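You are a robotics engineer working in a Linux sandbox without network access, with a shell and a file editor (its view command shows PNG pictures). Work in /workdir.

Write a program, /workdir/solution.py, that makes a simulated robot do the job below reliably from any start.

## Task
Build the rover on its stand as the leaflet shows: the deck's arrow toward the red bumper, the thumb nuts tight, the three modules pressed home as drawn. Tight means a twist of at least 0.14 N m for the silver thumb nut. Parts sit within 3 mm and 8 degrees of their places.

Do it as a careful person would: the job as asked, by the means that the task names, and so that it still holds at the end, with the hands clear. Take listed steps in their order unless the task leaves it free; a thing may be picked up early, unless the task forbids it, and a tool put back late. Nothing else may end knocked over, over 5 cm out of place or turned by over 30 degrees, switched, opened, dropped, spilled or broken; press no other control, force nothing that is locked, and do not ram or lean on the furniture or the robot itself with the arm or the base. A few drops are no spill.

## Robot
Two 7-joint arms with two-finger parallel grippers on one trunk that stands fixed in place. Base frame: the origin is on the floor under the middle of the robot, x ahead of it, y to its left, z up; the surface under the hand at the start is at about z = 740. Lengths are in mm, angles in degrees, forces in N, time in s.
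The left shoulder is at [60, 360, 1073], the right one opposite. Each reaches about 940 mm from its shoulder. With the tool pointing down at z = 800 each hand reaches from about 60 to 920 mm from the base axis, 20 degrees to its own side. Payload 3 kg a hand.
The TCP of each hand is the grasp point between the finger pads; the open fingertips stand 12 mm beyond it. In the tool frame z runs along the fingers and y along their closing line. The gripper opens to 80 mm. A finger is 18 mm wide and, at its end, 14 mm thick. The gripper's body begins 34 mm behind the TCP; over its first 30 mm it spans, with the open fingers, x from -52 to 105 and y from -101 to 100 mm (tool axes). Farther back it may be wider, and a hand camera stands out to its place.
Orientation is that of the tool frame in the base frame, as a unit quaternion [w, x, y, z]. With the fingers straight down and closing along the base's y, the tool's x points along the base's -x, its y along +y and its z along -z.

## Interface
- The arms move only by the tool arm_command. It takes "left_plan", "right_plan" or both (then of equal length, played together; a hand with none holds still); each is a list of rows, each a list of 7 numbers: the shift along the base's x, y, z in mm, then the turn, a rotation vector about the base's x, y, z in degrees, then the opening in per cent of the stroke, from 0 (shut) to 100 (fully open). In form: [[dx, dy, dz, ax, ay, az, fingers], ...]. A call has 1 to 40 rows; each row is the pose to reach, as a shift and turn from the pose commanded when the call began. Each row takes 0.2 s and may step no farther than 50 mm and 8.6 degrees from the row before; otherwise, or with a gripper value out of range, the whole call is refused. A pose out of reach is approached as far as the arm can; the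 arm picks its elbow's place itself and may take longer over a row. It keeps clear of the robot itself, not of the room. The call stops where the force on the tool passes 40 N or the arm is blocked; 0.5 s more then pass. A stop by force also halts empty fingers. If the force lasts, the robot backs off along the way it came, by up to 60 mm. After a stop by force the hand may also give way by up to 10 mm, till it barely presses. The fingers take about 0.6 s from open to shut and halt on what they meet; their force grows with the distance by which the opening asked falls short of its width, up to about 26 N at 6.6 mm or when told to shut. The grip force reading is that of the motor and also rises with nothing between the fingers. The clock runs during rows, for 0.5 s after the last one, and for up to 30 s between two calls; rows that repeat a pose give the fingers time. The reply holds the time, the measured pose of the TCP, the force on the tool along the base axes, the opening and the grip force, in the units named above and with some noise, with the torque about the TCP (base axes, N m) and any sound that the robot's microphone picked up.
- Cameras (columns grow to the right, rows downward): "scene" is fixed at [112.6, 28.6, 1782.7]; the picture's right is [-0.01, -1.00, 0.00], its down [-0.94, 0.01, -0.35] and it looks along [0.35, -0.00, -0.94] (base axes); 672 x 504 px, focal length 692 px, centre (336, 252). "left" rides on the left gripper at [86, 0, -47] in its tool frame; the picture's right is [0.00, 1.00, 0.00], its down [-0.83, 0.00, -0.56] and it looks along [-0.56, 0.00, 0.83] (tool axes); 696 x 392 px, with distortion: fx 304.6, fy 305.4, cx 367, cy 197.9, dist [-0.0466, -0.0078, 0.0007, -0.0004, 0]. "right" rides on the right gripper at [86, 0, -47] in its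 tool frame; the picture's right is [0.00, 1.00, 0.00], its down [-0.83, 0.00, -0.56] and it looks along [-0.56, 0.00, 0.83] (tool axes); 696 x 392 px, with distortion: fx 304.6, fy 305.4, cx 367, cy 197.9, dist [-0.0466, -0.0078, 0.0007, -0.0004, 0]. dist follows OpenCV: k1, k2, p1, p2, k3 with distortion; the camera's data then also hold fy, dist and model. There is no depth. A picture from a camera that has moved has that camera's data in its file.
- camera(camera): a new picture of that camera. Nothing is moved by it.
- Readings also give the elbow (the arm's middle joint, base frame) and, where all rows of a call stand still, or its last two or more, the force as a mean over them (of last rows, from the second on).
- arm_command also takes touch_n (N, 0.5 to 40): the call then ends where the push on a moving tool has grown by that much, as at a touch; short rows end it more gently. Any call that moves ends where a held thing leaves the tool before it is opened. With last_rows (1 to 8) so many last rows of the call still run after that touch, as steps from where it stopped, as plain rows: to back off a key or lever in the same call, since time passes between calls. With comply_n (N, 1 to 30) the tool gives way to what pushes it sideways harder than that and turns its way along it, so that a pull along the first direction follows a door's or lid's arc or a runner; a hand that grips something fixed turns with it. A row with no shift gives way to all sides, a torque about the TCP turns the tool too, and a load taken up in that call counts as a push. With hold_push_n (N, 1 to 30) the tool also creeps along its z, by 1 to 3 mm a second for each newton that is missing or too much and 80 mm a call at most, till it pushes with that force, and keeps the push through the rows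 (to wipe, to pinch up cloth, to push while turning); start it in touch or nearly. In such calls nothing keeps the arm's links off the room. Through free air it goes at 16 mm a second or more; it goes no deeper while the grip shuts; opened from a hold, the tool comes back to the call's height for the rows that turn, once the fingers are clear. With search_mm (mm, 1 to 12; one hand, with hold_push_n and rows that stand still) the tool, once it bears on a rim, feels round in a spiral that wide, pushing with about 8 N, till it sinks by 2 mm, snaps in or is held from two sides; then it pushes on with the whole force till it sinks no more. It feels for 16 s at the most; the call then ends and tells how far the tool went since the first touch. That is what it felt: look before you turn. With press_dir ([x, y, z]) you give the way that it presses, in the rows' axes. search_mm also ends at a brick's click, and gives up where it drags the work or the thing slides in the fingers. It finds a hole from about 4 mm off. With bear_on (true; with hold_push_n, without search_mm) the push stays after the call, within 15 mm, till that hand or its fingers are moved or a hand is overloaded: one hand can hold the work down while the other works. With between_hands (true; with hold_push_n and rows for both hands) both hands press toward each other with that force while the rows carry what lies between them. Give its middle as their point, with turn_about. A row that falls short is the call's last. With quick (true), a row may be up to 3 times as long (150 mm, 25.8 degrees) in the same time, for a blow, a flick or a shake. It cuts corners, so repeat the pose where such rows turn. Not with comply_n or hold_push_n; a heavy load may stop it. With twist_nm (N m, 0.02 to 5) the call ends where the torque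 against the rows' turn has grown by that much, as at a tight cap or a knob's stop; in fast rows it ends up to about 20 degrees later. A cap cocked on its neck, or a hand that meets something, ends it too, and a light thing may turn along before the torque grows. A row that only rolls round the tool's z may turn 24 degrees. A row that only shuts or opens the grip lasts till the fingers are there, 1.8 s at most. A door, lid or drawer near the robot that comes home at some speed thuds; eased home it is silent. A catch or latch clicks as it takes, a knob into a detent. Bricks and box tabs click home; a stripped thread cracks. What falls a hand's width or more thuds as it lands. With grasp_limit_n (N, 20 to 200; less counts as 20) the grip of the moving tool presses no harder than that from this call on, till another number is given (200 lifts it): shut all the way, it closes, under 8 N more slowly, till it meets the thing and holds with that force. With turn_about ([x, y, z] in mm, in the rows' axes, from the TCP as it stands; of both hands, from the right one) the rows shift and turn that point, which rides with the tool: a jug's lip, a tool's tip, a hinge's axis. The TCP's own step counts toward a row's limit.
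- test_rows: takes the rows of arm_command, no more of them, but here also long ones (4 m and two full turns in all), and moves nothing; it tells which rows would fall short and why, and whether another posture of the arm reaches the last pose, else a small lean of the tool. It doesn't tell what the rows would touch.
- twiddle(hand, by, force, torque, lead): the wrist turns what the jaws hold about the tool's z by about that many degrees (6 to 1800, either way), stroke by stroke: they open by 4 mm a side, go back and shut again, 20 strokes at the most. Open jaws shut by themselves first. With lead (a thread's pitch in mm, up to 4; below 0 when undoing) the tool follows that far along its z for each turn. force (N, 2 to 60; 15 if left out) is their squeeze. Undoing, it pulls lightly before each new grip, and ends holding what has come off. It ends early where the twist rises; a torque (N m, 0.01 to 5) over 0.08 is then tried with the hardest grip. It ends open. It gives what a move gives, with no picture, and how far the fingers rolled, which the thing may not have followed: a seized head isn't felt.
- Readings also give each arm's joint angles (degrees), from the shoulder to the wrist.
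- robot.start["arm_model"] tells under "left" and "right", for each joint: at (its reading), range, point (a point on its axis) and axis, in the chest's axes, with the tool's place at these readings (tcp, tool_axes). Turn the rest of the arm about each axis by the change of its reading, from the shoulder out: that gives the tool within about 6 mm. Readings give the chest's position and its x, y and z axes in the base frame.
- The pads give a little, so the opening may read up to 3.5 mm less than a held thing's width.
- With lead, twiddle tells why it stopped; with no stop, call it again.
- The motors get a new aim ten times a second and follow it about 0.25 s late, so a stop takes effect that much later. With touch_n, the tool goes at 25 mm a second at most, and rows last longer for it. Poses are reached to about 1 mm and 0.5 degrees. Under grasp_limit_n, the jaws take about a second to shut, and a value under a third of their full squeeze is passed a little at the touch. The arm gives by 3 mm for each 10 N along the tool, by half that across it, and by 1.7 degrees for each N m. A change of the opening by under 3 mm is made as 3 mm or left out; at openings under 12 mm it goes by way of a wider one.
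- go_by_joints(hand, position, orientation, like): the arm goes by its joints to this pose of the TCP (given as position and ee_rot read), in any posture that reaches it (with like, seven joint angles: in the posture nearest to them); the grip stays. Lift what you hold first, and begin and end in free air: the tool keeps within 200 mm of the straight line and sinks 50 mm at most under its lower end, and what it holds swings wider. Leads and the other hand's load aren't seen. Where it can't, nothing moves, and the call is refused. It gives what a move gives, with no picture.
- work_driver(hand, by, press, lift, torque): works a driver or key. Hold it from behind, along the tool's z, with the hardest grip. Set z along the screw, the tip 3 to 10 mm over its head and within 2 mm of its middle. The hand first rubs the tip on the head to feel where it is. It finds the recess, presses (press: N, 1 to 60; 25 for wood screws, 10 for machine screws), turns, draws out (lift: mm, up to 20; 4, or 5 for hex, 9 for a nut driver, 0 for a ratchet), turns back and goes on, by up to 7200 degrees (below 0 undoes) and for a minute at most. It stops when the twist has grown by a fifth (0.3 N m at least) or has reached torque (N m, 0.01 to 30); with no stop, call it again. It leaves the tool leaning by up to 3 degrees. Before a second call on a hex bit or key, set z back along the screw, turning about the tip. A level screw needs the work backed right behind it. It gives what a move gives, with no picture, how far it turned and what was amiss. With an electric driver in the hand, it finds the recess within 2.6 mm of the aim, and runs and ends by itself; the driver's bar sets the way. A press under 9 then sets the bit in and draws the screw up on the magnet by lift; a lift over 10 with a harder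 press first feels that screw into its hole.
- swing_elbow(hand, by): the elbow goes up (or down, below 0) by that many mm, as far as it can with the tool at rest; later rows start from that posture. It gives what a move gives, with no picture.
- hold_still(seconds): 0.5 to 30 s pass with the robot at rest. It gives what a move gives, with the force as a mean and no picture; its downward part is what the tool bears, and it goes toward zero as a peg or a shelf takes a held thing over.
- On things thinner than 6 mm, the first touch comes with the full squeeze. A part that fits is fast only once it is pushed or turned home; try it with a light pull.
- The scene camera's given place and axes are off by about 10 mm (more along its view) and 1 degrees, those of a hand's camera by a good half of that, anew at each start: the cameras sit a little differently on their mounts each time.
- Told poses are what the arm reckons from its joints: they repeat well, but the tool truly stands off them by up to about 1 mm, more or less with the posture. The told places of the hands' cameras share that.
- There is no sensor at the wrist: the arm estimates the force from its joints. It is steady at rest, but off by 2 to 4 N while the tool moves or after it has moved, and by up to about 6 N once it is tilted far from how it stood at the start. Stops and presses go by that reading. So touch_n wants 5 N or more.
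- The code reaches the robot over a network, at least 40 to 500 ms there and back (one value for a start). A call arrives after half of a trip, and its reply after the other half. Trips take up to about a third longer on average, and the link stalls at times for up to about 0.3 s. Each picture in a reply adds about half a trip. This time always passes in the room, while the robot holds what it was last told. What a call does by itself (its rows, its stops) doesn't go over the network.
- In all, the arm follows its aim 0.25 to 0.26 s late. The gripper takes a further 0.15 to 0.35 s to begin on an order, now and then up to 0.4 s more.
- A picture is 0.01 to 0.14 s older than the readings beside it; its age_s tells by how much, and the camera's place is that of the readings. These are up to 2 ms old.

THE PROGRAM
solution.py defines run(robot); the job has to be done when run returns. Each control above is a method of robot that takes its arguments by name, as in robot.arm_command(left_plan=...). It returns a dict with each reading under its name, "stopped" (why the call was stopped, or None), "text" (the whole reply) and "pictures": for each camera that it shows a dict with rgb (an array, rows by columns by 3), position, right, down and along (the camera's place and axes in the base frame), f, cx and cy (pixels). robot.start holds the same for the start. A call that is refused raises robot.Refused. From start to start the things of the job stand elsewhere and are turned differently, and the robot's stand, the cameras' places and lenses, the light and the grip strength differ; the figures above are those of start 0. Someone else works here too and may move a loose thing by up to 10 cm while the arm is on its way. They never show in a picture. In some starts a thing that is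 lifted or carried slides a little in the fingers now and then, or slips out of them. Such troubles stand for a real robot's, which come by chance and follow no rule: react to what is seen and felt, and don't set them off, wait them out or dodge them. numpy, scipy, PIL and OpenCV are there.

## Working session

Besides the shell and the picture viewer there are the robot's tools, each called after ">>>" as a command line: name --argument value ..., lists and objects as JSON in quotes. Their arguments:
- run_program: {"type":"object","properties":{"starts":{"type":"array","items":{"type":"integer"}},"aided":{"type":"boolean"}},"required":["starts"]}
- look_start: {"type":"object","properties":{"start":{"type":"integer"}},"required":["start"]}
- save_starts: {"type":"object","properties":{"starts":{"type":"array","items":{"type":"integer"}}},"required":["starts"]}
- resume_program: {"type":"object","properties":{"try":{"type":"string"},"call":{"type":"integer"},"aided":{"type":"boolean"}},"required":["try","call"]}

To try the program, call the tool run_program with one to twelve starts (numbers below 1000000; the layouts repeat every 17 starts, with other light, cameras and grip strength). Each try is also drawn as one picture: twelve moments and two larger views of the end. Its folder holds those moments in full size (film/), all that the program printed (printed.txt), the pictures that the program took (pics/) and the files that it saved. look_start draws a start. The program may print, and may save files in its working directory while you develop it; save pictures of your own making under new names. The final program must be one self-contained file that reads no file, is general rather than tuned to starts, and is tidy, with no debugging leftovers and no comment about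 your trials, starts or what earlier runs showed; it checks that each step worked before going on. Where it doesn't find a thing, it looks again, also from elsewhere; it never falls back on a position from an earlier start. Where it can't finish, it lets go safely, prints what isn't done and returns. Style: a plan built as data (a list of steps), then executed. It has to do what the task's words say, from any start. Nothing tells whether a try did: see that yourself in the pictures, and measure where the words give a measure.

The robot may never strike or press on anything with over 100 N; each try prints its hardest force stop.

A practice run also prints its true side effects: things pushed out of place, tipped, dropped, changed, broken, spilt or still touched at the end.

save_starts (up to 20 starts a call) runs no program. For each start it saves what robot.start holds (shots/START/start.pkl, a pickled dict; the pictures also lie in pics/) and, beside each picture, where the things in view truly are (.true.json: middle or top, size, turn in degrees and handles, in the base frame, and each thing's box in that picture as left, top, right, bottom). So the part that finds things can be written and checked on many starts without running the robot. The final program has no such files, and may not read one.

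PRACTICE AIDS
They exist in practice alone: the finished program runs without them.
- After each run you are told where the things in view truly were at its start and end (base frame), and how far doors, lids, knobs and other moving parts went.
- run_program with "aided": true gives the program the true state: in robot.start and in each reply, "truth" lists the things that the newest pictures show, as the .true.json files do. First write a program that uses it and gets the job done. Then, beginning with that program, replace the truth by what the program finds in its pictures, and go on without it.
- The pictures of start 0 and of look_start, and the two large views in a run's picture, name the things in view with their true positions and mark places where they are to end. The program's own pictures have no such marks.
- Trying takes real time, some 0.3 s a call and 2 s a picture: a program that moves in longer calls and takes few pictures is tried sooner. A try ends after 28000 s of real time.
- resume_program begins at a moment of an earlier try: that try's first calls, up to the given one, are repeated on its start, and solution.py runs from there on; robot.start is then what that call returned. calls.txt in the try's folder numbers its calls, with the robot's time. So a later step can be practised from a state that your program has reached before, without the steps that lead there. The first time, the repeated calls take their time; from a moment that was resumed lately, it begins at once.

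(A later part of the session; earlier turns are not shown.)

>>> run_program --starts '[510,511,512,513,514,516,517,520,522,524,525,526]'

```text
start 510: the program ran to its end; ended at 1660 s after 1126 calls; force stops 0; side effects: none; picture: runs/032_start510/film.png
truly, at the start (base frame, mm): wheel drive middle [543.0, 297.0, 768.0], turned -74.0 degrees; wheel drive middle [450.0, 284.0, 768.0], turned -122.0 degrees; wheel drive middle [660.0, 140.0, 763.0], turned -35.0 degrees; wheel drive middle [426.0, 184.0, 768.0], turned 38.0 degrees; rover battery middle [467.0, 25.0, 757.0], turned -18.0 degrees; deck spacer middle [371.0, -132.0, 760.0], turned -82.0 degrees; deck spacer middle [627.0, -137.0, 760.0], turned -90.0 degrees; deck spacer middle [478.0, -243.0, 760.0], turned -12.0 degrees; deck spacer middle [693.0, -418.0, 752.0], turned 34.0 degrees; rover deck middle [578.0, -323.0, 781.0], turned -90.0 degrees; silver thumb nut middle [352.0, 109.0, 750.0], turned 91.0 degrees; silver thumb nut middle [405.0, -285.0, 754.0], turned -3.0 degrees; silver thumb nut middle [427.0, -137.0, 754.0], turned -80.0 degrees; silver thumb nut middle [500.0, -105.0, 754.0], turned 88.0 degrees; motor driver middle [494.0, -294.0, 757.0], turned 31.0 degrees; rover controller middle [483.0, -177.0, 754.0], turned -7.0 degrees
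truly, at the end (base frame, mm): wheel drive middle [592.0, -152.0, 793.0], turned 90.0 degrees; wheel drive middle [525.0, -152.0, 793.0], turned -90.0 degrees; wheel drive middle [524.0, 15.0, 793.0], turned -90.0 degrees; wheel drive middle [591.0, 16.0, 793.0], turned 90.0 degrees; rover battery middle [558.0, -68.0, 792.0], turned 90.0 degrees; deck spacer middle [594.0, -108.0, 794.0], turned -126.0 degrees; deck spacer middle [521.0, -108.0, 794.0], turned -27.0 degrees; deck spacer middle [522.0, -28.0, 794.0], turned -46.0 degrees; rover deck middle [558.0, -69.0, 827.0], turned -90.0 degrees; silver thumb nut middle [522.0, -108.0, 815.0], turned -86.0 degrees; silver thumb nut middle [522.0, -28.0, 815.0], turned -86.0 degrees; silver thumb nut middle [594.0, -28.0, 815.0], turned -127.0 degrees; silver thumb nut middle [594.0, -108.0, 815.0], turned -156.0 degrees; motor driver middle [558.0, 9.0, 821.0], turned -91.0 degrees; rover controller middle [559.0, -149.0, 817.0], turned -89.0 degrees; range sensor middle [558.0, -69.0, 856.0], turned -90.0 degrees
The rover is built.

start 511: the program ran to its end; ended at 1721 s after 1057 calls; force stops 0; side effects: none; picture: runs/032_start511/film.png
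truly, at the start (base frame, mm): wheel drive middle [355.0, 272.0, 781.0], turned -90.0 degrees; wheel drive middle [301.0, 444.0, 768.0], turned 50.0 degrees; wheel drive middle [402.0, 384.0, 768.0], turned 32.0 degrees; wheel drive middle [538.0, 383.0, 768.0], turned 176.0 degrees; rover battery middle [369.0, 139.0, 757.0], turned -163.0 degrees; deck spacer middle [273.0, -15.0, 760.0], turned 30.0 degrees; deck spacer middle [404.0, -242.0, 760.0], turned -59.0 degrees; deck spacer middle [400.0, -100.0, 760.0], turned -116.0 degrees; deck spacer middle [393.0, -296.0, 760.0], turned 68.0 degrees; rover deck middle [478.0, -173.0, 781.0], turned -90.0 degrees; silver thumb nut middle [291.0, -69.0, 754.0], turned 15.0 degrees; silver thumb nut middle [257.0, 83.0, 750.0], turned 58.0 degrees; silver thumb nut middle [255.0, 201.0, 748.0], turned 147.0 degrees; silver thumb nut middle [255.0, -233.0, 748.0], turned -149.0 degrees; motor driver middle [334.0, -143.0, 758.0], turned -79.0 degrees; rover controller middle [331.0, -7.0, 754.0], turned -24.0 degrees
truly, at the end (base frame, mm): wheel drive middle [491.0, 167.0, 793.0], turned 90.0 degrees; wheel drive middle [424.0, -1.0, 793.0], turned -90.0 degrees; wheel drive middle [424.0, 167.0, 793.0], turned -89.0 degrees; wheel drive middle [492.0, -1.0, 793.0], turned 90.0 degrees; rover deck middle [458.0, 82.0, 827.0], turned -90.0 degrees; silver thumb nut middle [493.0, 123.0, 815.0], turned -88.0 degrees; silver thumb nut middle [493.0, 43.0, 815.0], turned -75.0 degrees; silver thumb nut middle [421.0, 123.0, 815.0], turned -60.0 degrees; silver thumb nut middle [421.0, 43.0, 815.0], turned -145.0 degrees; motor driver middle [458.0, 160.0, 820.0], turned -90.0 degrees; rover controller middle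 [458.0, 2.0, 818.0], turned -91.0 degrees; range sensor middle [458.0, 80.0, 856.0], turned -90.0 degrees
The rover is built.

start 512: the program ran to its end; ended at 1815 s after 1183 calls; force stops 0; side effects: none; picture: runs/032_start512/film.png
truly, at the start (base frame, mm): wheel drive middle [288.0, 222.0, 768.0], turned 58.0 degrees; wheel drive middle [422.0, 310.0, 768.0], turned -11.0 degrees; wheel drive middle [352.0, 413.0, 767.0], turned 21.0 degrees; wheel drive middle [547.0, 230.0, 763.0], turned -90.0 degrees; rover battery middle [294.0, 56.0, 757.0], turned 133.0 degrees; deck spacer middle [271.0, -66.0, 760.0], turned -24.0 degrees; deck spacer middle [377.0, -111.0, 760.0], turned 9.0 degrees; deck spacer middle [581.0, -32.0, 752.0], turned -119.0 degrees; deck spacer middle [384.0, -13.0, 760.0], turned -157.0 degrees; rover deck middle [478.0, -223.0, 781.0], turned -90.0 degrees; silver thumb nut middle [535.0, 22.0, 754.0], turned -54.0 degrees; silver thumb nut middle [251.0, 137.0, 750.0], turned 97.0 degrees; silver thumb nut middle [256.0, -140.0, 750.0], turned 95.0 degrees; silver thumb nut middle [300.0, -231.0, 754.0], turned -26.0 degrees; motor driver middle [411.0, -369.0, 750.0], turned 116.0 degrees; rover controller middle [365.0, -218.0, 755.0], turned -144.0 degrees
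truly, at the end (base frame, mm): wheel drive middle [424.0, -52.0, 793.0], turned -89.0 degrees; wheel drive middle [424.0, 116.0, 793.0], turned -90.0 degrees; wheel drive middle [492.0, 116.0, 793.0], turned 90.0 degrees; wheel drive middle [492.0, -52.0, 793.0], turned 90.0 degrees; deck spacer middle [422.0, 72.0, 794.0], turned -51.0 degrees; deck spacer middle [422.0, -8.0, 794.0], turned 60.0 degrees; rover deck middle [457.0, 32.0, 827.0], turned -90.0 degrees; silver thumb nut middle [494.0, -8.0, 815.0], turned -111.0 degrees; silver thumb nut middle [422.0, -8.0, 815.0], turned -20.0 degrees; silver thumb nut middle [422.0, 72.0, 815.0], turned -99.0 degrees; silver thumb nut middle [494.0, 72.0, 815.0], turned -2.0 degrees; motor driver middle [457.0, 110.0, 820.0], turned -89.0 degrees; rover controller middle [459.0, -48.0, 817.0], turned -90.0 degrees; range sensor middle [457.0, 30.0, 856.0], turned -90.0 degrees
The rover is built.

start 513: the program ran to its end; ended at 2798 s after 1494 calls; force stops 0; side effects: none; picture: runs/032_start513/film.png
truly, at the start (base frame, mm): wheel drive middle [555.0, 222.0, 781.0], turned -91.0 degrees; wheel drive middle [536.0, 398.0, 768.0], turned -26.0 degrees; wheel drive middle [616.0, 205.0, 773.0], turned 145.0 degrees; wheel drive middle [650.0, 357.0, 768.0], turned -161.0 degrees; rover battery middle [749.0, 265.0, 757.0], turned 57.0 degrees; deck spacer middle [468.0, 168.0, 760.0], turned -83.0 degrees; deck spacer middle [531.0, -244.0, 760.0], turned 66.0 degrees; deck spacer middle [546.0, -298.0, 760.0], turned 132.0 degrees; deck spacer middle [756.0, -20.0, 746.0], turned -84.0 degrees; rover deck middle [678.0, -223.0, 781.0], turned -90.0 degrees; silver thumb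 nut middle [594.0, 5.0, 754.0], turned -16.0 degrees; silver thumb nut middle [555.0, -2.0, 754.0], turned -9.0 degrees; silver thumb nut middle [451.0, -309.0, 750.0], turned -88.0 degrees; silver thumb nut middle [465.0, 92.0, 754.0], turned 42.0 degrees; motor driver middle [740.0, -85.0, 758.0], turned 109.0 degrees; rover controller middle [536.0, -413.0, 746.0], turned 118.0 degrees
truly, at the end (base frame, mm): wheel drive middle [624.0, 116.0, 793.0], turned -90.0 degrees; wheel drive middle [692.0, -52.0, 793.0], turned 90.0 degrees; wheel drive middle [624.0, -52.0, 793.0], turned -90.0 degrees; wheel drive middle [692.0, 116.0, 793.0], turned 90.0 degrees; rover battery middle [658.0, 32.0, 793.0], turned 90.0 degrees; deck spacer middle [694.0, 72.0, 794.0], turned -119.0 degrees; deck spacer middle [694.0, -8.0, 794.0], turned 6.0 degrees; deck spacer middle [623.0, 73.0, 794.0], turned 120.0 degrees; deck spacer middle [622.0, -7.0, 794.0], turned 55.0 degrees; rover deck middle [658.0, 32.0, 827.0], turned -90.0 degrees; silver thumb nut middle [694.0, -8.0, 815.0], turned -113.0 degrees; silver thumb nut middle [622.0, 73.0, 815.0], turned 7.0 degrees; silver thumb nut middle [622.0, -7.0, 815.0], turned -109.0 degrees; silver thumb nut middle [694.0, 72.0, 815.0], turned -91.0 degrees; motor driver middle [658.0, 110.0, 821.0], turned -90.0 degrees; rover controller middle [659.0, -48.0, 817.0], turned -90.0 degrees
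make room round the chassis: the right hand didn't get all the way (stopped (right hand): the held thing left the tool; the commanded pose is now the measured one)
make room round the chassis: the thumb nut didn't come up
place the rear left wheel drive: the wheel drive isn't where it was
place the rear left wheel drive: the left hand didn't get all the way (stopped in row 1 (left hand): the held thing left the tool; the commanded pose is now the measured one)
place the rear left spacer: the left hand didn't get all the way (stopped (left hand): the held thing left the tool; the commanded pose is now the measured one)
place the front left thumb nut: the left hand didn't get all the way (stopped (left hand): the held thing left the tool; the commanded pose is now the measured one)
place the range sensor: the range sensor lies otherwise than it seemed
The rover is built.

start 514: the program ran to its end; ended at 3109 s after 2237 calls; force stops 0; side effects: none; picture: runs/032_start514/film.png
truly, at the start (base frame, mm): wheel drive middle [365.0, 252.0, 768.0], turned -5.0 degrees; wheel drive middle [339.0, 338.0, 768.0], turned 81.0 degrees; wheel drive middle [617.0, 409.0, 763.0], turned -69.0 degrees; wheel drive middle [535.0, 313.0, 771.0], turned 76.0 degrees; rover battery middle [409.0, 128.0, 757.0], turned -46.0 degrees; deck spacer middle [359.0, -20.0, 760.0], turned 176.0 degrees; deck spacer middle [426.0, -169.0, 760.0], turned 53.0 degrees; deck spacer middle [605.0, -27.0, 746.0], turned 93.0 degrees; deck spacer middle [389.0, -186.0, 760.0], turned -161.0 degrees; rover deck middle [528.0, -173.0, 781.0], turned -90.0 degrees; silver thumb nut middle [307.0, 106.0, 750.0], turned -90.0 degrees; silver thumb nut middle [302.0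, -19.0, 750.0], turned -90.0 degrees; silver thumb nut middle [306.0, -103.0, 749.0], turned -92.0 degrees; silver thumb nut middle [342.0, -233.0, 754.0], turned -131.0 degrees; motor driver middle [408.0, -237.0, 757.0], turned -60.0 degrees; rover controller middle [388.0, -373.0, 746.0], turned 176.0 degrees
truly, at the end (base frame, mm): wheel drive middle [473.0, 166.0, 793.0], turned -90.0 degrees; wheel drive middle [474.0, -2.0, 793.0], turned -90.0 degrees; wheel drive middle [542.0, -2.0, 793.0], turned 90.0 degrees; wheel drive middle [541.0, 166.0, 793.0], turned 90.0 degrees; rover battery middle [508.0, 82.0, 793.0], turned -90.0 degrees; deck spacer middle [544.0, 122.0, 794.0], turned 112.0 degrees; deck spacer middle [544.0, 43.0, 794.0], turned -162.0 degrees; deck spacer middle [631.0, 40.0, 746.0], turned -3.0 degrees; deck spacer middle [471.0, 122.0, 794.0], turned 3.0 degrees; rover deck middle [528.0, -173.0, 781.0], turned -90.0 degrees; silver thumb nut middle [306.0, 106.0, 750.0], turned -90.0 degrees; silver thumb nut middle [302.0, -19.0, 750.0], turned -90.0 degrees; silver thumb nut middle [306.0, -103.0, 749.0], turned -92.0 degrees; silver thumb nut middle [342.0, -233.0, 754.0], turned -131.0 degrees; motor driver middle [408.0, -237.0, 757.0], turned -60.0 degrees; rover controller middle [388.0, -373.0, 746.0], turned 176.0 degrees
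make room round the chassis: the left hand didn't get all the way (stopped (left hand): the held thing left the tool; the commanded pose is now the measured one)
place the front right spacer: no spacer lies where a hand can take it
place the front right spacer: no spacer lies where a hand can take it
place the front right spacer: no spacer lies where a hand can take it
place the front right spacer: no spacer lies where a hand can take it
place the front right spacer: no spacer lies where a hand can take it
place the front right spacer: no spacer lies where a hand can take it
place the front right spacer: no spacer lies where a hand can take it
place the front right spacer: the spacer isn't where it was
place the front right spacer: no spacer lies where a hand can take it
place the front right spacer: no spacer lies where a hand can take it
Not done: place the front right spacer, check the parts under the deck, place the deck, place the rear left thumb nut, tighten the rear left thumb nut, place the front left thumb nut, tighten the front left thumb nut, place the rear right thumb nut, tighten the rear right thumb nut, place the front right thumb nut, tighten the front right thumb nut, place the controller, press the controller, place the motor driver, press the motor driver, place the range sensor, press the range sensor, check the rover

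start 516: the program ran to its end; ended at 1680 s after 1162 calls; force stops 0; side effects: none; picture: runs/032_start516/film.png
truly, at the start (base frame, mm): wheel drive middle [630.0, 253.0, 768.0], turned -165.0 degrees; wheel drive middle [563.0, 158.0, 781.0], turned -43.0 degrees; wheel drive middle [681.0, 173.0, 760.0], turned -90.0 degrees; wheel drive middle [432.0, 336.0, 768.0], turned 102.0 degrees; rover battery middle [421.0, 64.0, 757.0], turned 137.0 degrees; deck spacer middle [364.0, 285.0, 760.0], turned 81.0 degrees; deck spacer middle [473.0, -150.0, 760.0], turned 11.0 degrees; deck spacer middle [666.0, -142.0, 752.0], turned 21.0 degrees; deck spacer middle [512.0, -249.0, 760.0], turned 163.0 degrees; rover deck middle [578.0, -273.0, 781.0], turned -90.0 degrees; silver thumb nut middle [355.0, 143.0, 749.0], turned 116.0 degrees; silver thumb nut middle [377.0, -399.0, 754.0], turned -107.0 degrees; silver thumb nut middle [651.0, -15.0, 748.0], turned -87.0 degrees; silver thumb nut middle [374.0, -87.0, 754.0], turned 52.0 degrees; motor driver middle [463.0, -240.0, 762.0], turned -90.0 degrees; rover controller middle [653.0, -79.0, 746.0], turned 175.0 degrees
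truly, at the end (base frame, mm): wheel drive middle [524.0, 66.0, 793.0], turned -90.0 degrees; wheel drive middle [592.0, 66.0, 793.0], turned 90.0 degrees; wheel drive middle [591.0, -102.0, 793.0], turned 90.0 degrees; wheel drive middle [524.0, -102.0, 793.0], turned -90.0 degrees; rover battery middle [558.0, -18.0, 792.0], turned -90.0 degrees; deck spacer middle [522.0, -58.0, 794.0], turned 168.0 degrees; deck spacer middle [593.0, 22.0, 794.0], turned -125.0 degrees; deck spacer middle [593.0, -58.0, 794.0], turned 99.0 degrees; deck spacer middle [522.0, 23.0, 794.0], turned -126.0 degrees; rover deck middle [558.0, -18.0, 827.0], turned -90.0 degrees; silver thumb nut middle [522.0, 22.0, 815.0], turned -137.0 degrees; silver thumb nut middle [522.0, -58.0, 815.0], turned 15.0 degrees; silver thumb nut middle [594.0, 22.0, 815.0], turned -111.0 degrees; silver thumb nut middle [594.0, -58.0, 815.0], turned -82.0 degrees; motor driver middle [558.0, 60.0, 821.0], turned -89.0 degrees; rover controller middle [559.0, -98.0, 817.0], turned -90.0 degrees
place the battery: the battery isn't where it was
The rover is built.

start 517: the program ran to its end; ended at 1712 s after 1133 calls; force stops 0; side effects: none; picture: runs/032_start517/film.png
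truly, at the start (base frame, mm): wheel drive middle [555.0, 222.0, 781.0], turned -90.0 degrees; wheel drive middle [679.0, 395.0, 768.0], turned -109.0 degrees; wheel drive middle [756.0, 198.0, 763.0], turned -88.0 degrees; wheel drive middle [484.0, 349.0, 768.0], turned 90.0 degrees; rover battery middle [484.0, 154.0, 757.0], turned 96.0 degrees; deck spacer middle [488.0, -124.0, 760.0], turned 168.0 degrees; deck spacer middle [762.0, -34.0, 752.0], turned 128.0 degrees; deck spacer middle [601.0, -145.0, 760.0], turned -83.0 degrees; deck spacer middle [728.0, -57.0, 760.0], turned 93.0 degrees; rover deck middle [678.0, -223.0, 781.0], turned -90.0 degrees; silver thumb nut middle [476.0, -70.0, 754.0], turned -63.0 degrees; silver thumb nut middle [481.0, 9.0, 754.0], turned -170.0 degrees; silver thumb nut middle [715.0, 7.0, 754.0], turned -66.0 degrees; silver thumb nut middle [473.0, -270.0, 754.0], turned 151.0 degrees; motor driver middle [574.0, -90.0, 758.0], turned -160.0 degrees; rover controller middle [596.0, -250.0, 754.0], turned -179.0 degrees
truly, at the end (base frame, mm): wheel drive middle [691.0, 117.0, 793.0], turned 90.0 degrees; wheel drive middle [693.0, -51.0, 793.0], turned 91.0 degrees; wheel drive middle [624.0, -52.0, 793.0], turned -89.0 degrees; wheel drive middle [623.0, 116.0, 793.0], turned -89.0 degrees; deck spacer middle [621.0, -7.0, 794.0], turned 68.0 degrees; deck spacer middle [621.0, 73.0, 794.0], turned -90.0 degrees; rover deck middle [657.0, 32.0, 827.0], turned -90.0 degrees; silver thumb nut middle [694.0, -7.0, 815.0], turned 138.0 degrees; silver thumb nut middle [693.0, 73.0, 815.0], turned 39.0 degrees; silver thumb nut middle [621.0, 72.0, 815.0], turned 138.0 degrees; silver thumb nut middle [622.0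, -8.0, 815.0], turned 27.0 degrees; motor driver middle [657.0, 110.0, 821.0], turned -90.0 degrees; rover controller middle [658.0, -48.0, 817.0], turned -90.0 degrees; range sensor middle [657.0, 30.0, 856.0], turned -90.0 degrees
The rover is built.

start 520: the program ran to its end; ended at 1817 s after 1238 calls; force stops 0; side effects: none; picture: runs/032_start520/film.png
truly, at the start (base frame, mm): wheel drive middle [379.0, 148.0, 768.0], turned 77.0 degrees; wheel drive middle [687.0, 156.0, 765.0], turned -62.0 degrees; wheel drive middle [558.0, 133.0, 768.0], turned -110.0 degrees; wheel drive middle [647.0, 323.0, 763.0], turned -74.0 degrees; rover battery middle [446.0, 12.0, 757.0], turned -78.0 degrees; deck spacer middle [373.0, 42.0, 760.0], turned -154.0 degrees; deck spacer middle [634.0, -114.0, 760.0], turned 69.0 degrees; deck spacer middle [501.0, -202.0, 760.0], turned -169.0 degrees; deck spacer middle [736.0, -298.0, 752.0], turned 60.0 degrees; rover deck middle [578.0, -273.0, 781.0], turned -90.0 degrees; silver thumb nut middle [351.0, -21.0, 750.0], turned 69.0 degrees; silver thumb nut middle [405.0, -301.0, 754.0], turned 150.0 degrees; silver thumb nut middle [355.0, -143.0, 748.0], turned -67.0 degrees; silver thumb nut middle [418.0, -86.0, 754.0], turned 146.0 degrees; motor driver middle [495.0, -452.0, 750.0], turned -18.0 degrees; rover controller middle [507.0, -271.0, 754.0], turned 168.0 degrees
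truly, at the end (base frame, mm): wheel drive middle [591.0, -102.0, 793.0], turned 90.0 degrees; wheel drive middle [524.0, -102.0, 793.0], turned -90.0 degrees; wheel drive middle [591.0, 65.0, 793.0], turned 90.0 degrees; wheel drive middle [523.0, 66.0, 793.0], turned -90.0 degrees; deck spacer middle [522.0, -58.0, 794.0], turned 134.0 degrees; rover deck middle [557.0, -18.0, 827.0], turned -90.0 degrees; silver thumb nut middle [522.0, -58.0, 815.0], turned 57.0 degrees; silver thumb nut middle [521.0, 22.0, 815.0], turned 57.0 degrees; silver thumb nut middle [594.0, -58.0, 815.0], turned -40.0 degrees; silver thumb nut middle [593.0, 22.0, 815.0], turned 157.0 degrees; motor driver middle [557.0, 60.0, 820.0], turned -90.0 degrees; rover controller middle [557.0, -98.0, 817.0], turned -90.0 degrees; range sensor middle [557.0, -19.0, 856.0], turned -90.0 degrees
place the front right wheel drive: the left hand didn't get all the way (stopped (left hand): the held thing left the tool; the commanded pose is now the measured one)
place the front left spacer: the spacer didn't come up
The rover is built.

start 522: the program ran to its end; ended at 2020 s after 1252 calls; force stops 0; side effects: none; picture: runs/032_start522/film.png
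truly, at the start (base frame, mm): wheel drive middle [419.0, 30.0, 768.0], turned 109.0 degrees; wheel drive middle [538.0, 214.0, 780.0], turned -104.0 degrees; wheel drive middle [587.0, 87.0, 774.0], turned -76.0 degrees; wheel drive middle [630.0, 229.0, 768.0], turned 176.0 degrees; rover battery middle [650.0, 129.0, 756.0], turned -166.0 degrees; deck spacer middle [658.0, -99.0, 746.0], turned -93.0 degrees; deck spacer middle [641.0, -169.0, 760.0], turned 170.0 degrees; deck spacer middle [655.0, -371.0, 746.0], turned -92.0 degrees; deck spacer middle [677.0, -130.0, 752.0], turned -87.0 degrees; rover deck middle [578.0, -323.0, 781.0], turned -90.0 degrees; silver thumb nut middle [376.0, -157.0, 754.0], turned 129.0 degrees; silver thumb nut middle [352.0, 127.0, 750.0], turned 97.0 degrees; silver thumb nut middle [364.0, -336.0, 754.0], turned 12.0 degrees; silver thumb nut middle [366.0, -374.0, 754.0], turned 177.0 degrees; motor driver middle [463.0, -476.0, 750.0], turned -13.0 degrees; rover controller middle [487.0, -224.0, 754.0], turned -108.0 degrees
truly, at the end (base frame, mm): wheel drive middle [591.0, 16.0, 793.0], turned 90.0 degrees; wheel drive middle [593.0, -151.0, 793.0], turned 90.0 degrees; wheel drive middle [525.0, -152.0, 793.0], turned -90.0 degrees; wheel drive middle [523.0, 16.0, 793.0], turned -90.0 degrees; rover battery middle [558.0, -67.0, 793.0], turned 90.0 degrees; deck spacer middle [522.0, -27.0, 794.0], turned -174.0 degrees; deck spacer middle [593.0, -28.0, 794.0], turned -91.0 degrees; deck spacer middle [522.0, -108.0, 794.0], turned -115.0 degrees; rover deck middle [558.0, -68.0, 827.0], turned -90.0 degrees; silver thumb nut middle [594.0, -27.0, 815.0], turned 75.0 degrees; silver thumb nut middle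 [522.0, -108.0, 815.0], turned 141.0 degrees; silver thumb nut middle [594.0, -107.0, 815.0], turned -31.0 degrees; silver thumb nut middle [522.0, -28.0, 815.0], turned -119.0 degrees; motor driver middle [558.0, 10.0, 821.0], turned -90.0 degrees; rover controller middle [559.0, -148.0, 817.0], turned -90.0 degrees; range sensor middle [558.0, -69.0, 856.0], turned -90.0 degrees
The rover is built.

start 524: the program ran to its end; ended at 2200 s after 1217 calls; force stops 0; side effects: none; picture: runs/032_start524/film.png
truly, at the start (base frame, mm): wheel drive middle [402.0, 200.0, 772.0], turned -10.0 degrees; wheel drive middle [287.0, 41.0, 768.0], turned 133.0 degrees; wheel drive middle [531.0, 225.0, 765.0], turned 75.0 degrees; wheel drive middle [421.0, 350.0, 768.0], turned 101.0 degrees; rover battery middle [280.0, 217.0, 757.0], turned -178.0 degrees; deck spacer middle [324.0, -105.0, 760.0], turned -57.0 degrees; deck spacer middle [582.0, -236.0, 752.0], turned -5.0 degrees; deck spacer middle [563.0, -47.0, 752.0], turned -53.0 degrees; deck spacer middle [463.0, -391.0, 752.0], turned -116.0 degrees; rover deck middle [478.0, -223.0, 781.0], turned -90.0 degrees; silver thumb nut middle [292.0, -165.0, 754.0], turned 108.0 degrees; silver thumb nut middle [539.0, 24.0, 754.0], turned 75.0 degrees; silver thumb nut middle [399.0, 8.0, 754.0], turned -174.0 degrees; silver thumb nut middle [278.0, -277.0, 754.0], turned 126.0 degrees; motor driver middle [351.0, -161.0, 757.0], turned 74.0 degrees; rover controller middle [364.0, -253.0, 758.0], turned -90.0 degrees
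truly, at the end (base frame, mm): wheel drive middle [424.0, 116.0, 793.0], turned -90.0 degrees; wheel drive middle [492.0, 116.0, 793.0], turned 90.0 degrees; wheel drive middle [492.0, -52.0, 793.0], turned 90.0 degrees; wheel drive middle [424.0, -52.0, 793.0], turned -90.0 degrees; deck spacer middle [421.0, 72.0, 794.0], turned -82.0 degrees; deck spacer middle [422.0, -7.0, 794.0], turned 24.0 degrees; rover deck middle [458.0, 32.0, 827.0], turned -90.0 degrees; silver thumb nut middle [421.0, 72.0, 815.0], turned 18.0 degrees; silver thumb nut middle [494.0, -8.0, 815.0], turned 11.0 degrees; silver thumb nut middle [493.0, 72.0, 815.0], turned 73.0 degrees; silver thumb nut middle [422.0, -8.0, 815.0], turned -164.0 degrees; motor driver middle [458.0, 110.0, 821.0], turned -90.0 degrees; rover controller middle [458.0, -48.0, 817.0], turned -90.0 degrees; range sensor middle [458.0, 31.0, 856.0], turned -90.0 degrees
make room round the chassis: the jaws missed the range sensor
The rover is built.

start 525: the program ran to its end; ended at 1847 s after 1053 calls; force stops 0; side effects: none; picture: runs/032_start525/film.png
truly, at the start (base frame, mm): wheel drive middle [331.0, 145.0, 768.0], turned 131.0 degrees; wheel drive middle [483.0, 296.0, 768.0], turned 20.0 degrees; wheel drive middle [608.0, 299.0, 763.0], turned -85.0 degrees; wheel drive middle [523.0, 395.0, 768.0], turned -15.0 degrees; rover battery middle [330.0, 302.0, 757.0], turned 150.0 degrees; deck spacer middle [319.0, 87.0, 760.0], turned 3.0 degrees; deck spacer middle [447.0, -130.0, 760.0], turned 144.0 degrees; deck spacer middle [381.0, -113.0, 760.0], turned 163.0 degrees; deck spacer middle [624.0, -128.0, 752.0], turned 71.0 degrees; rover deck middle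 [528.0, -223.0, 781.0], turned -90.0 degrees; silver thumb nut middle [378.0, 7.0, 754.0], turned -128.0 degrees; silver thumb nut middle [599.0, 28.0, 750.0], turned -94.0 degrees; silver thumb nut middle [325.0, -234.0, 754.0], turned -44.0 degrees; silver thumb nut middle [317.0, 12.0, 754.0], turned -16.0 degrees; motor driver middle [416.0, -43.0, 758.0], turned 81.0 degrees; rover controller middle [410.0, -228.0, 755.0], turned -140.0 degrees
truly, at the end (base frame, mm): wheel drive middle [542.0, 116.0, 793.0], turned 90.0 degrees; wheel drive middle [474.0, 116.0, 793.0], turned -90.0 degrees; wheel drive middle [473.0, -52.0, 793.0], turned -90.0 degrees; wheel drive middle [541.0, -52.0, 793.0], turned 90.0 degrees; rover battery middle [508.0, 32.0, 792.0], turned 90.0 degrees; deck spacer middle [472.0, 72.0, 794.0], turned 17.0 degrees; deck spacer middle [471.0, -8.0, 794.0], turned 146.0 degrees; rover deck middle [508.0, 33.0, 827.0], turned -91.0 degrees; silver thumb nut middle [544.0, 72.0, 815.0], turned -132.0 degrees; silver thumb nut middle [472.0, -8.0, 815.0], turned 0.0 degrees; silver thumb nut middle [472.0, 72.0, 815.0], turned -138.0 degrees; silver thumb nut middle [544.0, -8.0, 815.0], turned -133.0 degrees; motor driver middle [509.0, 111.0, 821.0], turned -90.0 degrees; rover controller middle [507.0, -48.0, 817.0], turned -91.0 degrees; range sensor middle [508.0, 31.0, 856.0], turned -90.0 degrees
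The rover is built.

start 526: the program ran to its end; ended at 1684 s after 1077 calls; force stops 0; side effects: none; picture: runs/032_start526/film.png
truly, at the start (base frame, mm): wheel drive middle [538.0, 196.0, 773.0], turned -24.0 degrees; wheel drive middle [421.0, 325.0, 768.0], turned -116.0 degrees; wheel drive middle [571.0, 351.0, 768.0], turned 61.0 degrees; wheel drive middle [650.0, 195.0, 765.0], turned 139.0 degrees; rover battery middle [452.0, 84.0, 757.0], turned -178.0 degrees; deck spacer middle [376.0, 210.0, 760.0], turned 8.0 degrees; deck spacer middle [472.0, -202.0, 760.0], turned -179.0 degrees; deck spacer middle [636.0, -71.0, 760.0], turned -62.0 degrees; deck spacer middle [452.0, -398.0, 760.0], turned 89.0 degrees; rover deck middle [578.0, -273.0, 781.0], turned -90.0 degrees; silver thumb nut middle [495.0, -33.0, 754.0], turned 146.0 degrees; silver thumb nut middle [372.0, 34.0, 754.0], turned 69.0 degrees; silver thumb nut middle [377.0, -151.0, 754.0], turned 57.0 degrees; silver thumb nut middle [357.0, -369.0, 750.0], turned 154.0 degrees; motor driver middle [537.0, -430.0, 750.0], turned 114.0 degrees; rover controller middle [649.0, -234.0, 746.0], turned 0.0 degrees
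truly, at the end (base frame, mm): wheel drive middle [524.0, -102.0, 793.0], turned -90.0 degrees; wheel drive middle [524.0, 66.0, 793.0], turned -90.0 degrees; wheel drive middle [592.0, -101.0, 793.0], turned 90.0 degrees; wheel drive middle [591.0, 67.0, 793.0], turned 90.0 degrees; rover battery middle [557.0, -18.0, 793.0], turned -90.0 degrees; deck spacer middle [521.0, 23.0, 794.0], turned 156.0 degrees; deck spacer middle [594.0, -57.0, 794.0], turned -132.0 degrees; deck spacer middle [593.0, 22.0, 794.0], turned -179.0 degrees; deck spacer middle [522.0, -57.0, 794.0], turned -4.0 degrees; rover deck middle [557.0, -18.0, 827.0], turned -89.0 degrees; silver thumb nut middle [593.0, 22.0, 815.0], turned 47.0 degrees; silver thumb nut middle [593.0, -58.0, 815.0], turned -84.0 degrees; silver thumb nut middle [521.0, 22.0, 815.0], turned -177.0 degrees; silver thumb nut middle [521.0, -58.0, 815.0], turned -38.0 degrees; motor driver middle [556.0, 60.0, 821.0], turned -90.0 degrees; rover controller middle [558.0, -98.0, 817.0], turned -90.0 degrees
The rover is built.
```

```bash
cd /workdir; ls runs/032_start514; ls runs/032_start514/pics | wc -l; ls runs/032_start514/pics | sed -n '1,6p'; grep -n "left the tool" runs/032_start514/calls.txt | cut -c1-200; sed -n '100,104p' runs/032_start514/calls.txt | cut -c1-200; cat runs/032_start514/pics/$(ls runs/032_start514/pics | grep json | sed -n 40p) | tr -d ' \n' | cut -c1-600; sed -n 1,60p dev/lib.py
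```

```text
calls.txt
film
film.png
pics
printed.txt
solution.py
1306
000_left.json
000_left.png
000_right.json
000_right.png
000_scene.json
000_scene.png
100 145.8 s arm_command
101 147.5 s arm_command
102 179.7 s go_by_joints
103 180.7 s hold_still
104 180.7 s camera
{"position":[644.7,299.7,976.3],"right":[0.1216,-0.9926,-0.0042],"down":[-0.9424,-0.1168,0.3133],"along":[-0.3115,-0.0341,-0.9496],"f":304.6,"cx":367.0,"cy":197.9,"fy":305.4,"dist":[-0.0466,-0.0078,0.0007,-0.0004,0],"model":"radial","age_s":0.052}
import glob,pickle,time,sys,os
os.environ['OMP_NUM_THREADS']=os.environ['OPENBLAS_NUM_THREADS']='1'
for _f in sorted(glob.glob('/workdir/dev/src/*.py')): exec(compile(open(_f).read(),_f,'exec'))
np.set_printoptions(precision=2,suppress=True,linewidth=170)
def survey_file(s): return glob.glob(f'/workdir/runs/00[78]_start{s or 17}/survey.pkl')[0]
def save(name,ims,cols,sc=1):
    ims=[cv2.resize(np.clip(i,0,255).astype(np.uint8),None,fx=sc,fy=sc,interpolation=cv2.INTER_CUBIC if sc>1 else cv2.INTER_AREA) for i in ims]
    ims=[i if i.ndim==3 else np.dstack([i]*3) for i in ims]
    h=max(i.shape[0] for i in ims); w=max(i.shape[1] for i in ims)
    W=np.zeros((h*((len(ims)+cols-1)//cols),w*cols,3),np.uint8)
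    for k,i in enumerate(ims): W[h*(k//cols):h*(k//cols)+i.shape[0],w*(k%cols):w*(k%cols)+i.shape[1]]=i
    cv2.imwrite('/workdir/v/'+name+'.jpg',W[...,::-1],[1,92])
TRUTH=pickle.load(open('/workdir/dev/truth.pkl','rb'))
NAMES={'wheel drive':'wheel drive','rover battery':'battery','motor driver':'motor driver','rover controller':'controller','range sensor':'range sensor','silver thumb nut':'thumb nut','deck spacer':'spacer','rover deck':'deck'}
def true_kit(s): return pose(np.array([x['centre'] for x in TRUTH[s%17] if x['name']=='rover deck'][0])+(-20,255,-41),turn(-90*Z))
def load(s):
    d=pickle.load(open(survey_file(s),'rb')); c=pickle.load(open(f'/workdir/dev/cache/cal{s}.pkl','rb')); K=pose(c['K'][:3,3],turn(turn_vector(c['K'][:3,:3])*Z))
    return [View(e['pic'],inverse(tool_pose(e['read'],e['hand']))@camera_pose(e['pic']),80).placed(K,c['C'][e['hand']]) for e in d['log']],K,inward(K,c['pts'])
def crop(v,spot,half,bodies=(),size=360,others=()):
    """aimed crop with outlines of bodies"""
    spot=np.array(spot,float); far=length(spot-v.eye); ax=v.pose[:3,:3]@turn_onto(Z,inward(v.pose,spot)); f=size/2*far/half
    st=(np.arange(size)-(size-1)/2)/f; rays=np.dstack([*np.meshgrid(st,st),np.ones((size,size))])@ax.T
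    im=np.clip(sample(v.balanced,v.project(v.eye+far*rays),cv2.INTER_CUBIC),0,255); im=(255*(im/255)**.8).astype(np.uint8)
    for sh,P in bodies:
        k=outline(sh,P,v.eye,[b for b in list(bodies)+list(others) if b[1] is not P])[0]; c=(outward(P,sh.edges[0][k])-v.eye)@ax
        for q in c[:,:2]/c[:,2:]*f+(size-1)/2:
            if abs(q).max()<5000: cv2.circle(im,tuple(np.rint(q*8).astype(int).tolist()),6,(255,0,255),-1,cv2.LINE_AA,3)
    return im
def load4():
    K=true_kit(0); out=[]
    for h,H in (('l','left'),('r','right')):
        x=pickle.load(open(f'/workdir/dev/cal_{h}.pkl','rb'))['x']
        for f in sorted(glob.glob(f'/workdir/runs/004_start0/{h}[0-9]*.pkl')):
            d=pickle.load(open(f,'rb')); r=[v for k,v in d.items() if isinstance(v,dict) and H+'_position' in v][0]
            out.append(View(d['pic'],inverse(tool_pose(r,H))@camera_pose(d['pic']),80).placed(K,nudge(x)))
    return out,K
def rundir(r): return glob.glob(f'/workdir/runs/*{r.split("/")[0]}_start{r.split("/")[1]}')[0]
def getview(r,n):
    d=pickle.load(open(f'{rundir(r)}/views/{n}.pkl','rb')); v=View.__new__(View); v.__dict__.update(d['view']); v.rgb=cv2.imdecode(d['png'],1); v.d=d
    v.things=[(t[0],v.tool@d['held'] if d['load'] is not None and k==d['load'] else t[1]) for k,t in enumerate(d['things'])]
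    return v
def viewnums(r): return sorted(int(os.path.basename(f)[:-4]) for f in glob.glob(rundir(r)+'/views/*.pkl'))
class Refused(Exception): pass
class FakeRobot:
    start={}; Refused=Refused
def restore(r,n):
    d=pickle.load(open(f'{rundir(r)}/ck{n}.pkl','rb')); b=Builder.__new__(Builder); b.arms=[]
    for x in d['arms']:
        a=Arm.__new__(Arm); a.linkage=Linkage.__new__(Linkage); a.linkage.__dict__.update(x.pop('link')); a.barred=[]; a.__dict__.update(x,load=None); b.arms.append(a)
    b.working=next((a for a in b.arms if a.side==d['working']),None)
    b.scene=Scene([(Shape([Solid(*x) for x in s],st),p) for s,st,p in d['fixed']])
    for n,p,seat,so,*fast in d['things']:
        t=Thing(KINDS[n],p); t.fast=any(fast); t.stopovers=so; t.seat=next((s for s in SEATS if s.name==seat),None); b.scene.things.append(t)
    return b
def fmt(p): return f"({p[0,3]:.1f},{p[1,3]:.1f},{p[2,3]:.1f} t{angle(p[:3,2],Z):.0f})"
def ftr(tr): return tr and f"{tr.arm.side} c{tr.cost:.1f} w{tr.width:.0f} op{tr.pick.opening:.0f}/{tr.put.opening:.0f} {angle(tr.pick.tool[:3,2],-Z):.0f}/{angle(tr.put.tool[:3,2],-Z):.0f} -> {fmt(tr.put.tool@tr.held)}"
```

View /workdir/runs/032_start514/film.png

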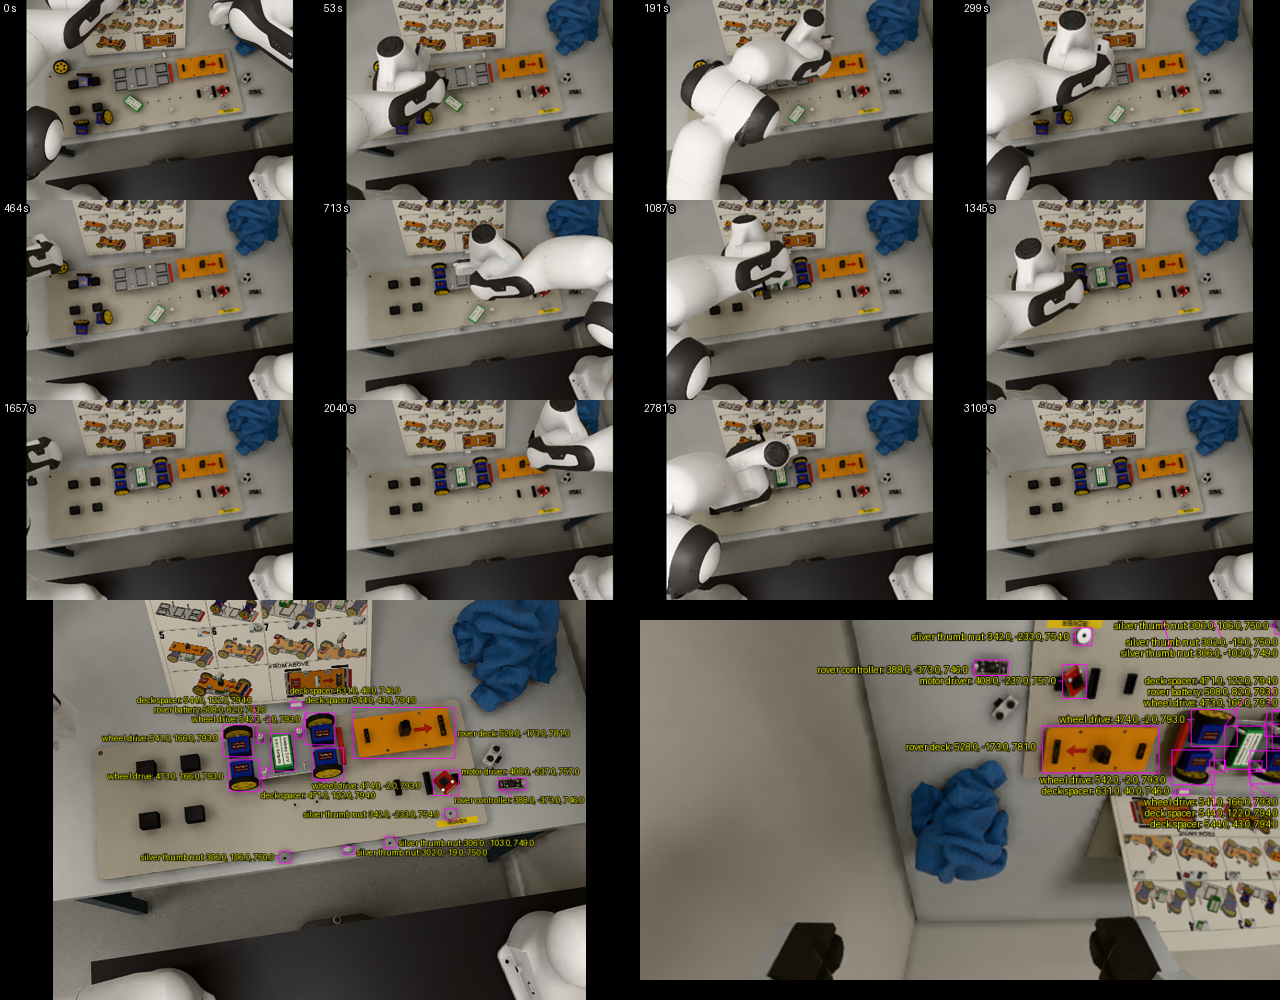

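```bash
cd /workdir/dev; cat src/c_view.py | sed -n 1,125p; ls ../runs/032_start514/pics | grep png | sed -n '1,60p' | tr '\n' ' '; awk '$4=="camera"' ../runs/032_start514/calls.txt | wc -l; head -12 ../runs/032_start514/calls.txt
```

```text
# ---------------------------------------------------------------- pictures

def sample(image, uv, smooth=cv2.INTER_LINEAR):
    """Values of an image at a table of pixel places."""
    return cv2.remap(image, uv.astype(np.float32), None, smooth, borderMode=cv2.BORDER_REPLICATE)


def nearest(maps, uv, layers=0):
    """Values of a map, or of a stack of maps, at the nearest pixels."""
    high, wide = maps.shape[-2:]
    cols, rows = np.clip(uv[..., 0] + 0.5, 0, wide - 1).astype(int), np.clip(uv[..., 1] + 0.5, 0, high - 1).astype(int)
    return maps.ravel()[(layers * high + rows) * wide + cols]


def blur(image, sigma):
    return cv2.GaussianBlur(np.asarray(image, np.float32), (0, 0), sigma)


def grow(image, radius):
    return cv2.dilate(image, cv2.getStructuringElement(cv2.MORPH_ELLIPSE, (2 * radius + 1,) * 2))


def paints(image):
    """For each paint, how well each pixel of a balanced picture agrees with it, from 0 to 1."""
    hue, colour, bright = cv2.split(cv2.cvtColor(np.asarray(image, np.float32), cv2.COLOR_RGB2HSV))

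    def tint(middle, wide, least):
        near = ramp(abs((hue - middle + 180) % 360 - 180), wide + 4, wide - 4)
        return near * ramp(colour, least, least + 0.15) * ramp(colour * bright, 80 * least, 140 * least)

    maps = {BLUE: tint(238, 28, 0.2), YELLOW: tint(56, 13, 0.5), GREEN: tint(135, 35, 0.25),
            RED: tint(358, 20, 0.3), ORANGE: tint(31, 12, 0.4)}
    plain = 1 - np.max(list(maps.values()), axis=0)
    maps[DARK] = ramp(bright, 105, 60) * plain
    maps[PALE] = maps[WHITE] = maps[METAL] = ramp(bright, 50, 95) * plain
    maps[MIXED] = 1 - np.maximum(maps[BLUE], 0.7 * maps[PALE])
    return np.array([maps[k] for k in sorted(maps)], np.float32)


def slopes(image):
    """The structure tensor of a colour picture: its trace, and its direction as a complex number."""
    across, down = (cv2.Sobel(image, cv2.CV_32F, a, 1 - a, scale=1 / 8) for a in (1, 0))
    return np.mean(across ** 2 + down ** 2, 2), np.mean((across + 1j * down) ** 2, 2)


def camera_pose(picture):
    axes = Rotation.from_matrix(np.c_[picture["right"], picture["down"], picture["along"]])
    return pose(picture["position"], axes.as_matrix())


class View:
    """A picture of a hand camera, with the poses of the camera and of the tool."""

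    def __init__(self, picture, mount, opening):
        self.rgb, self.opening = picture["rgb"], opening
        self.size = np.array(self.rgb.shape[1::-1])
        self.focal = np.array([picture["f"], picture.get("fy", picture["f"])])
        self.principal = np.array([picture["cx"], picture["cy"]])
        self.dist = np.array(picture.get("dist", np.zeros(5)), float)
        self.pose = self.told = camera_pose(picture)
        self.tool = self.told_tool = self.told @ inverse(mount)
        pixels = self.rgb[::4, ::4].reshape(-1, 3) + 1.0
        pale = (pixels.min(1) > 0.55 * pixels.max(1)) & (pixels.max(1) > 0.5 * np.percentile(pixels.max(1), 80))
        self.gain = np.float32(COLOURS[PALE, 0] / np.median(pixels[pale] if pale.any() else pixels, axis=0))

    def placed(self, frame, correction):
        """Gives the poses in another frame, the camera's with its calibration."""
        self.pose, self.tool = inverse(frame) @ self.told @ correction, inverse(frame) @ self.told_tool
        self.__dict__.pop("fingers", None)
        return self

    @property
    def eye(self):
        return self.pose[:3, 3]

    @property
    def balanced(self):
        """The picture scaled so that its pale parts are a middling grey."""
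        return self.rgb * self.gain

    def project(self, points):
        c = inward(self.pose, points)
        depth = np.maximum(c[..., 2], 1)
        x, y = c[..., 0] / depth, c[..., 1] / depth
        k1, k2, p1, p2, k3 = self.dist
        r2 = np.minimum(x * x + y * y, 3.2)
        gain = 1 + r2 * (k1 + r2 * (k2 + r2 * k3)) + np.clip(2 * p1 * y + 2 * p2 * x, -0.1, 0.1)
        return np.stack([x * gain + p2 * r2, y * gain + p1 * r2], -1) * self.focal + self.principal

    def rays(self, uv):
        """Unit rays of pixels, in the camera's axes."""
        matrix = np.r_[np.c_[np.diag(self.focal), self.principal], [Z]]
        flat = cv2.undistortPointsIter(np.array(uv, float).reshape(-1, 1, 2), matrix, self.dist, None, None,
                                       (cv2.TERM_CRITERIA_COUNT, 20, 0)).reshape(-1, 2)
        return unit(np.c_[flat, np.ones(len(flat))])

    def cover(self, bodies, margin):
        """A mask of the pixels that show these bodies, each a shape with its pose."""
        mask = np.zeros(self.rgb.shape[:2], np.uint8)
        for shape, where in bodies:
            for rim in shape.rims:
                points = outward(where, rim)
                points = points[inward(self.pose, points)[:, 2] > 15]
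                if len(points):
                    cv2.fillConvexPoly(mask, cv2.convexHull(np.rint(self.project(points)).astype(np.int32)), 1)
        return grow(mask, margin)

    @cached_property
    def fingers(self):
        return self.cover([(FINGER, self.tool @ finger) for finger in finger_poses(self.opening)], 4)

    @cached_property
    def busy(self):
        """At half size: how much each pixel is coloured, or amid corners and curves."""
        image = blur(self.balanced, 0.7)
        power, direction = slopes(image)
        corners = blur(power, 3) - np.hypot(blur(direction.real, 3), blur(direction.imag, 3))
        coloured = paints(image[::2, ::2])[[BLUE, YELLOW, GREEN, RED]].max(0)
        return np.float16(np.maximum(ramp(np.sqrt(abs(corners[::2, ::2])), 1.5, 6), coloured))

    def shows(self, uv):
        return ((uv > 5) & (uv < self.size - 6)).all(-1) & (nearest(self.fingers, uv) == 0)

000_left.png 000_right.png 000_scene.png 004_left.png 006_right.png 011_right.png 015_right.png 018_right.png 022_right.png 025_right.png 029_right.png 032_right.png 036_right.png 039_right.png 043_right.png 046_right.png 050_right.png 055_left.png 058_left.png 062_left.png 065_left.png 069_left.png 073_left.png 076_left.png 080_left.png 083_left.png 087_left.png 090_left.png 094_left.png 098_left.png 1004_left.png 1007_left.png 1010_left.png 1013_left.png 1016_left.png 1019_left.png 1022_left.png 1025_left.png 1028_left.png 1031_left.png 1034_left.png 1037_left.png 1040_left.png 1043_left.png 1046_left.png 104_left.png 1050_right.png 1053_right.png 1056_right.png 1061_left.png 1064_left.png 1067_left.png 1070_left.png 1073_left.png 1076_left.png 1080_left.png 1083_left.png 1086_left.png 1089_left.png 1092_left.png 650
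1 1.4 s go_by_joints
2 2.7 s go_by_joints
3 3.8 s hold_still
4 3.8 s camera
5 4.9 s hold_still
6 4.9 s camera
7 9.5 s go_by_joints
8 12.3 s go_by_joints
9 13.4 s hold_still
10 13.4 s camera
11 15.3 s go_by_joints
12 16.4 s hold_still
```

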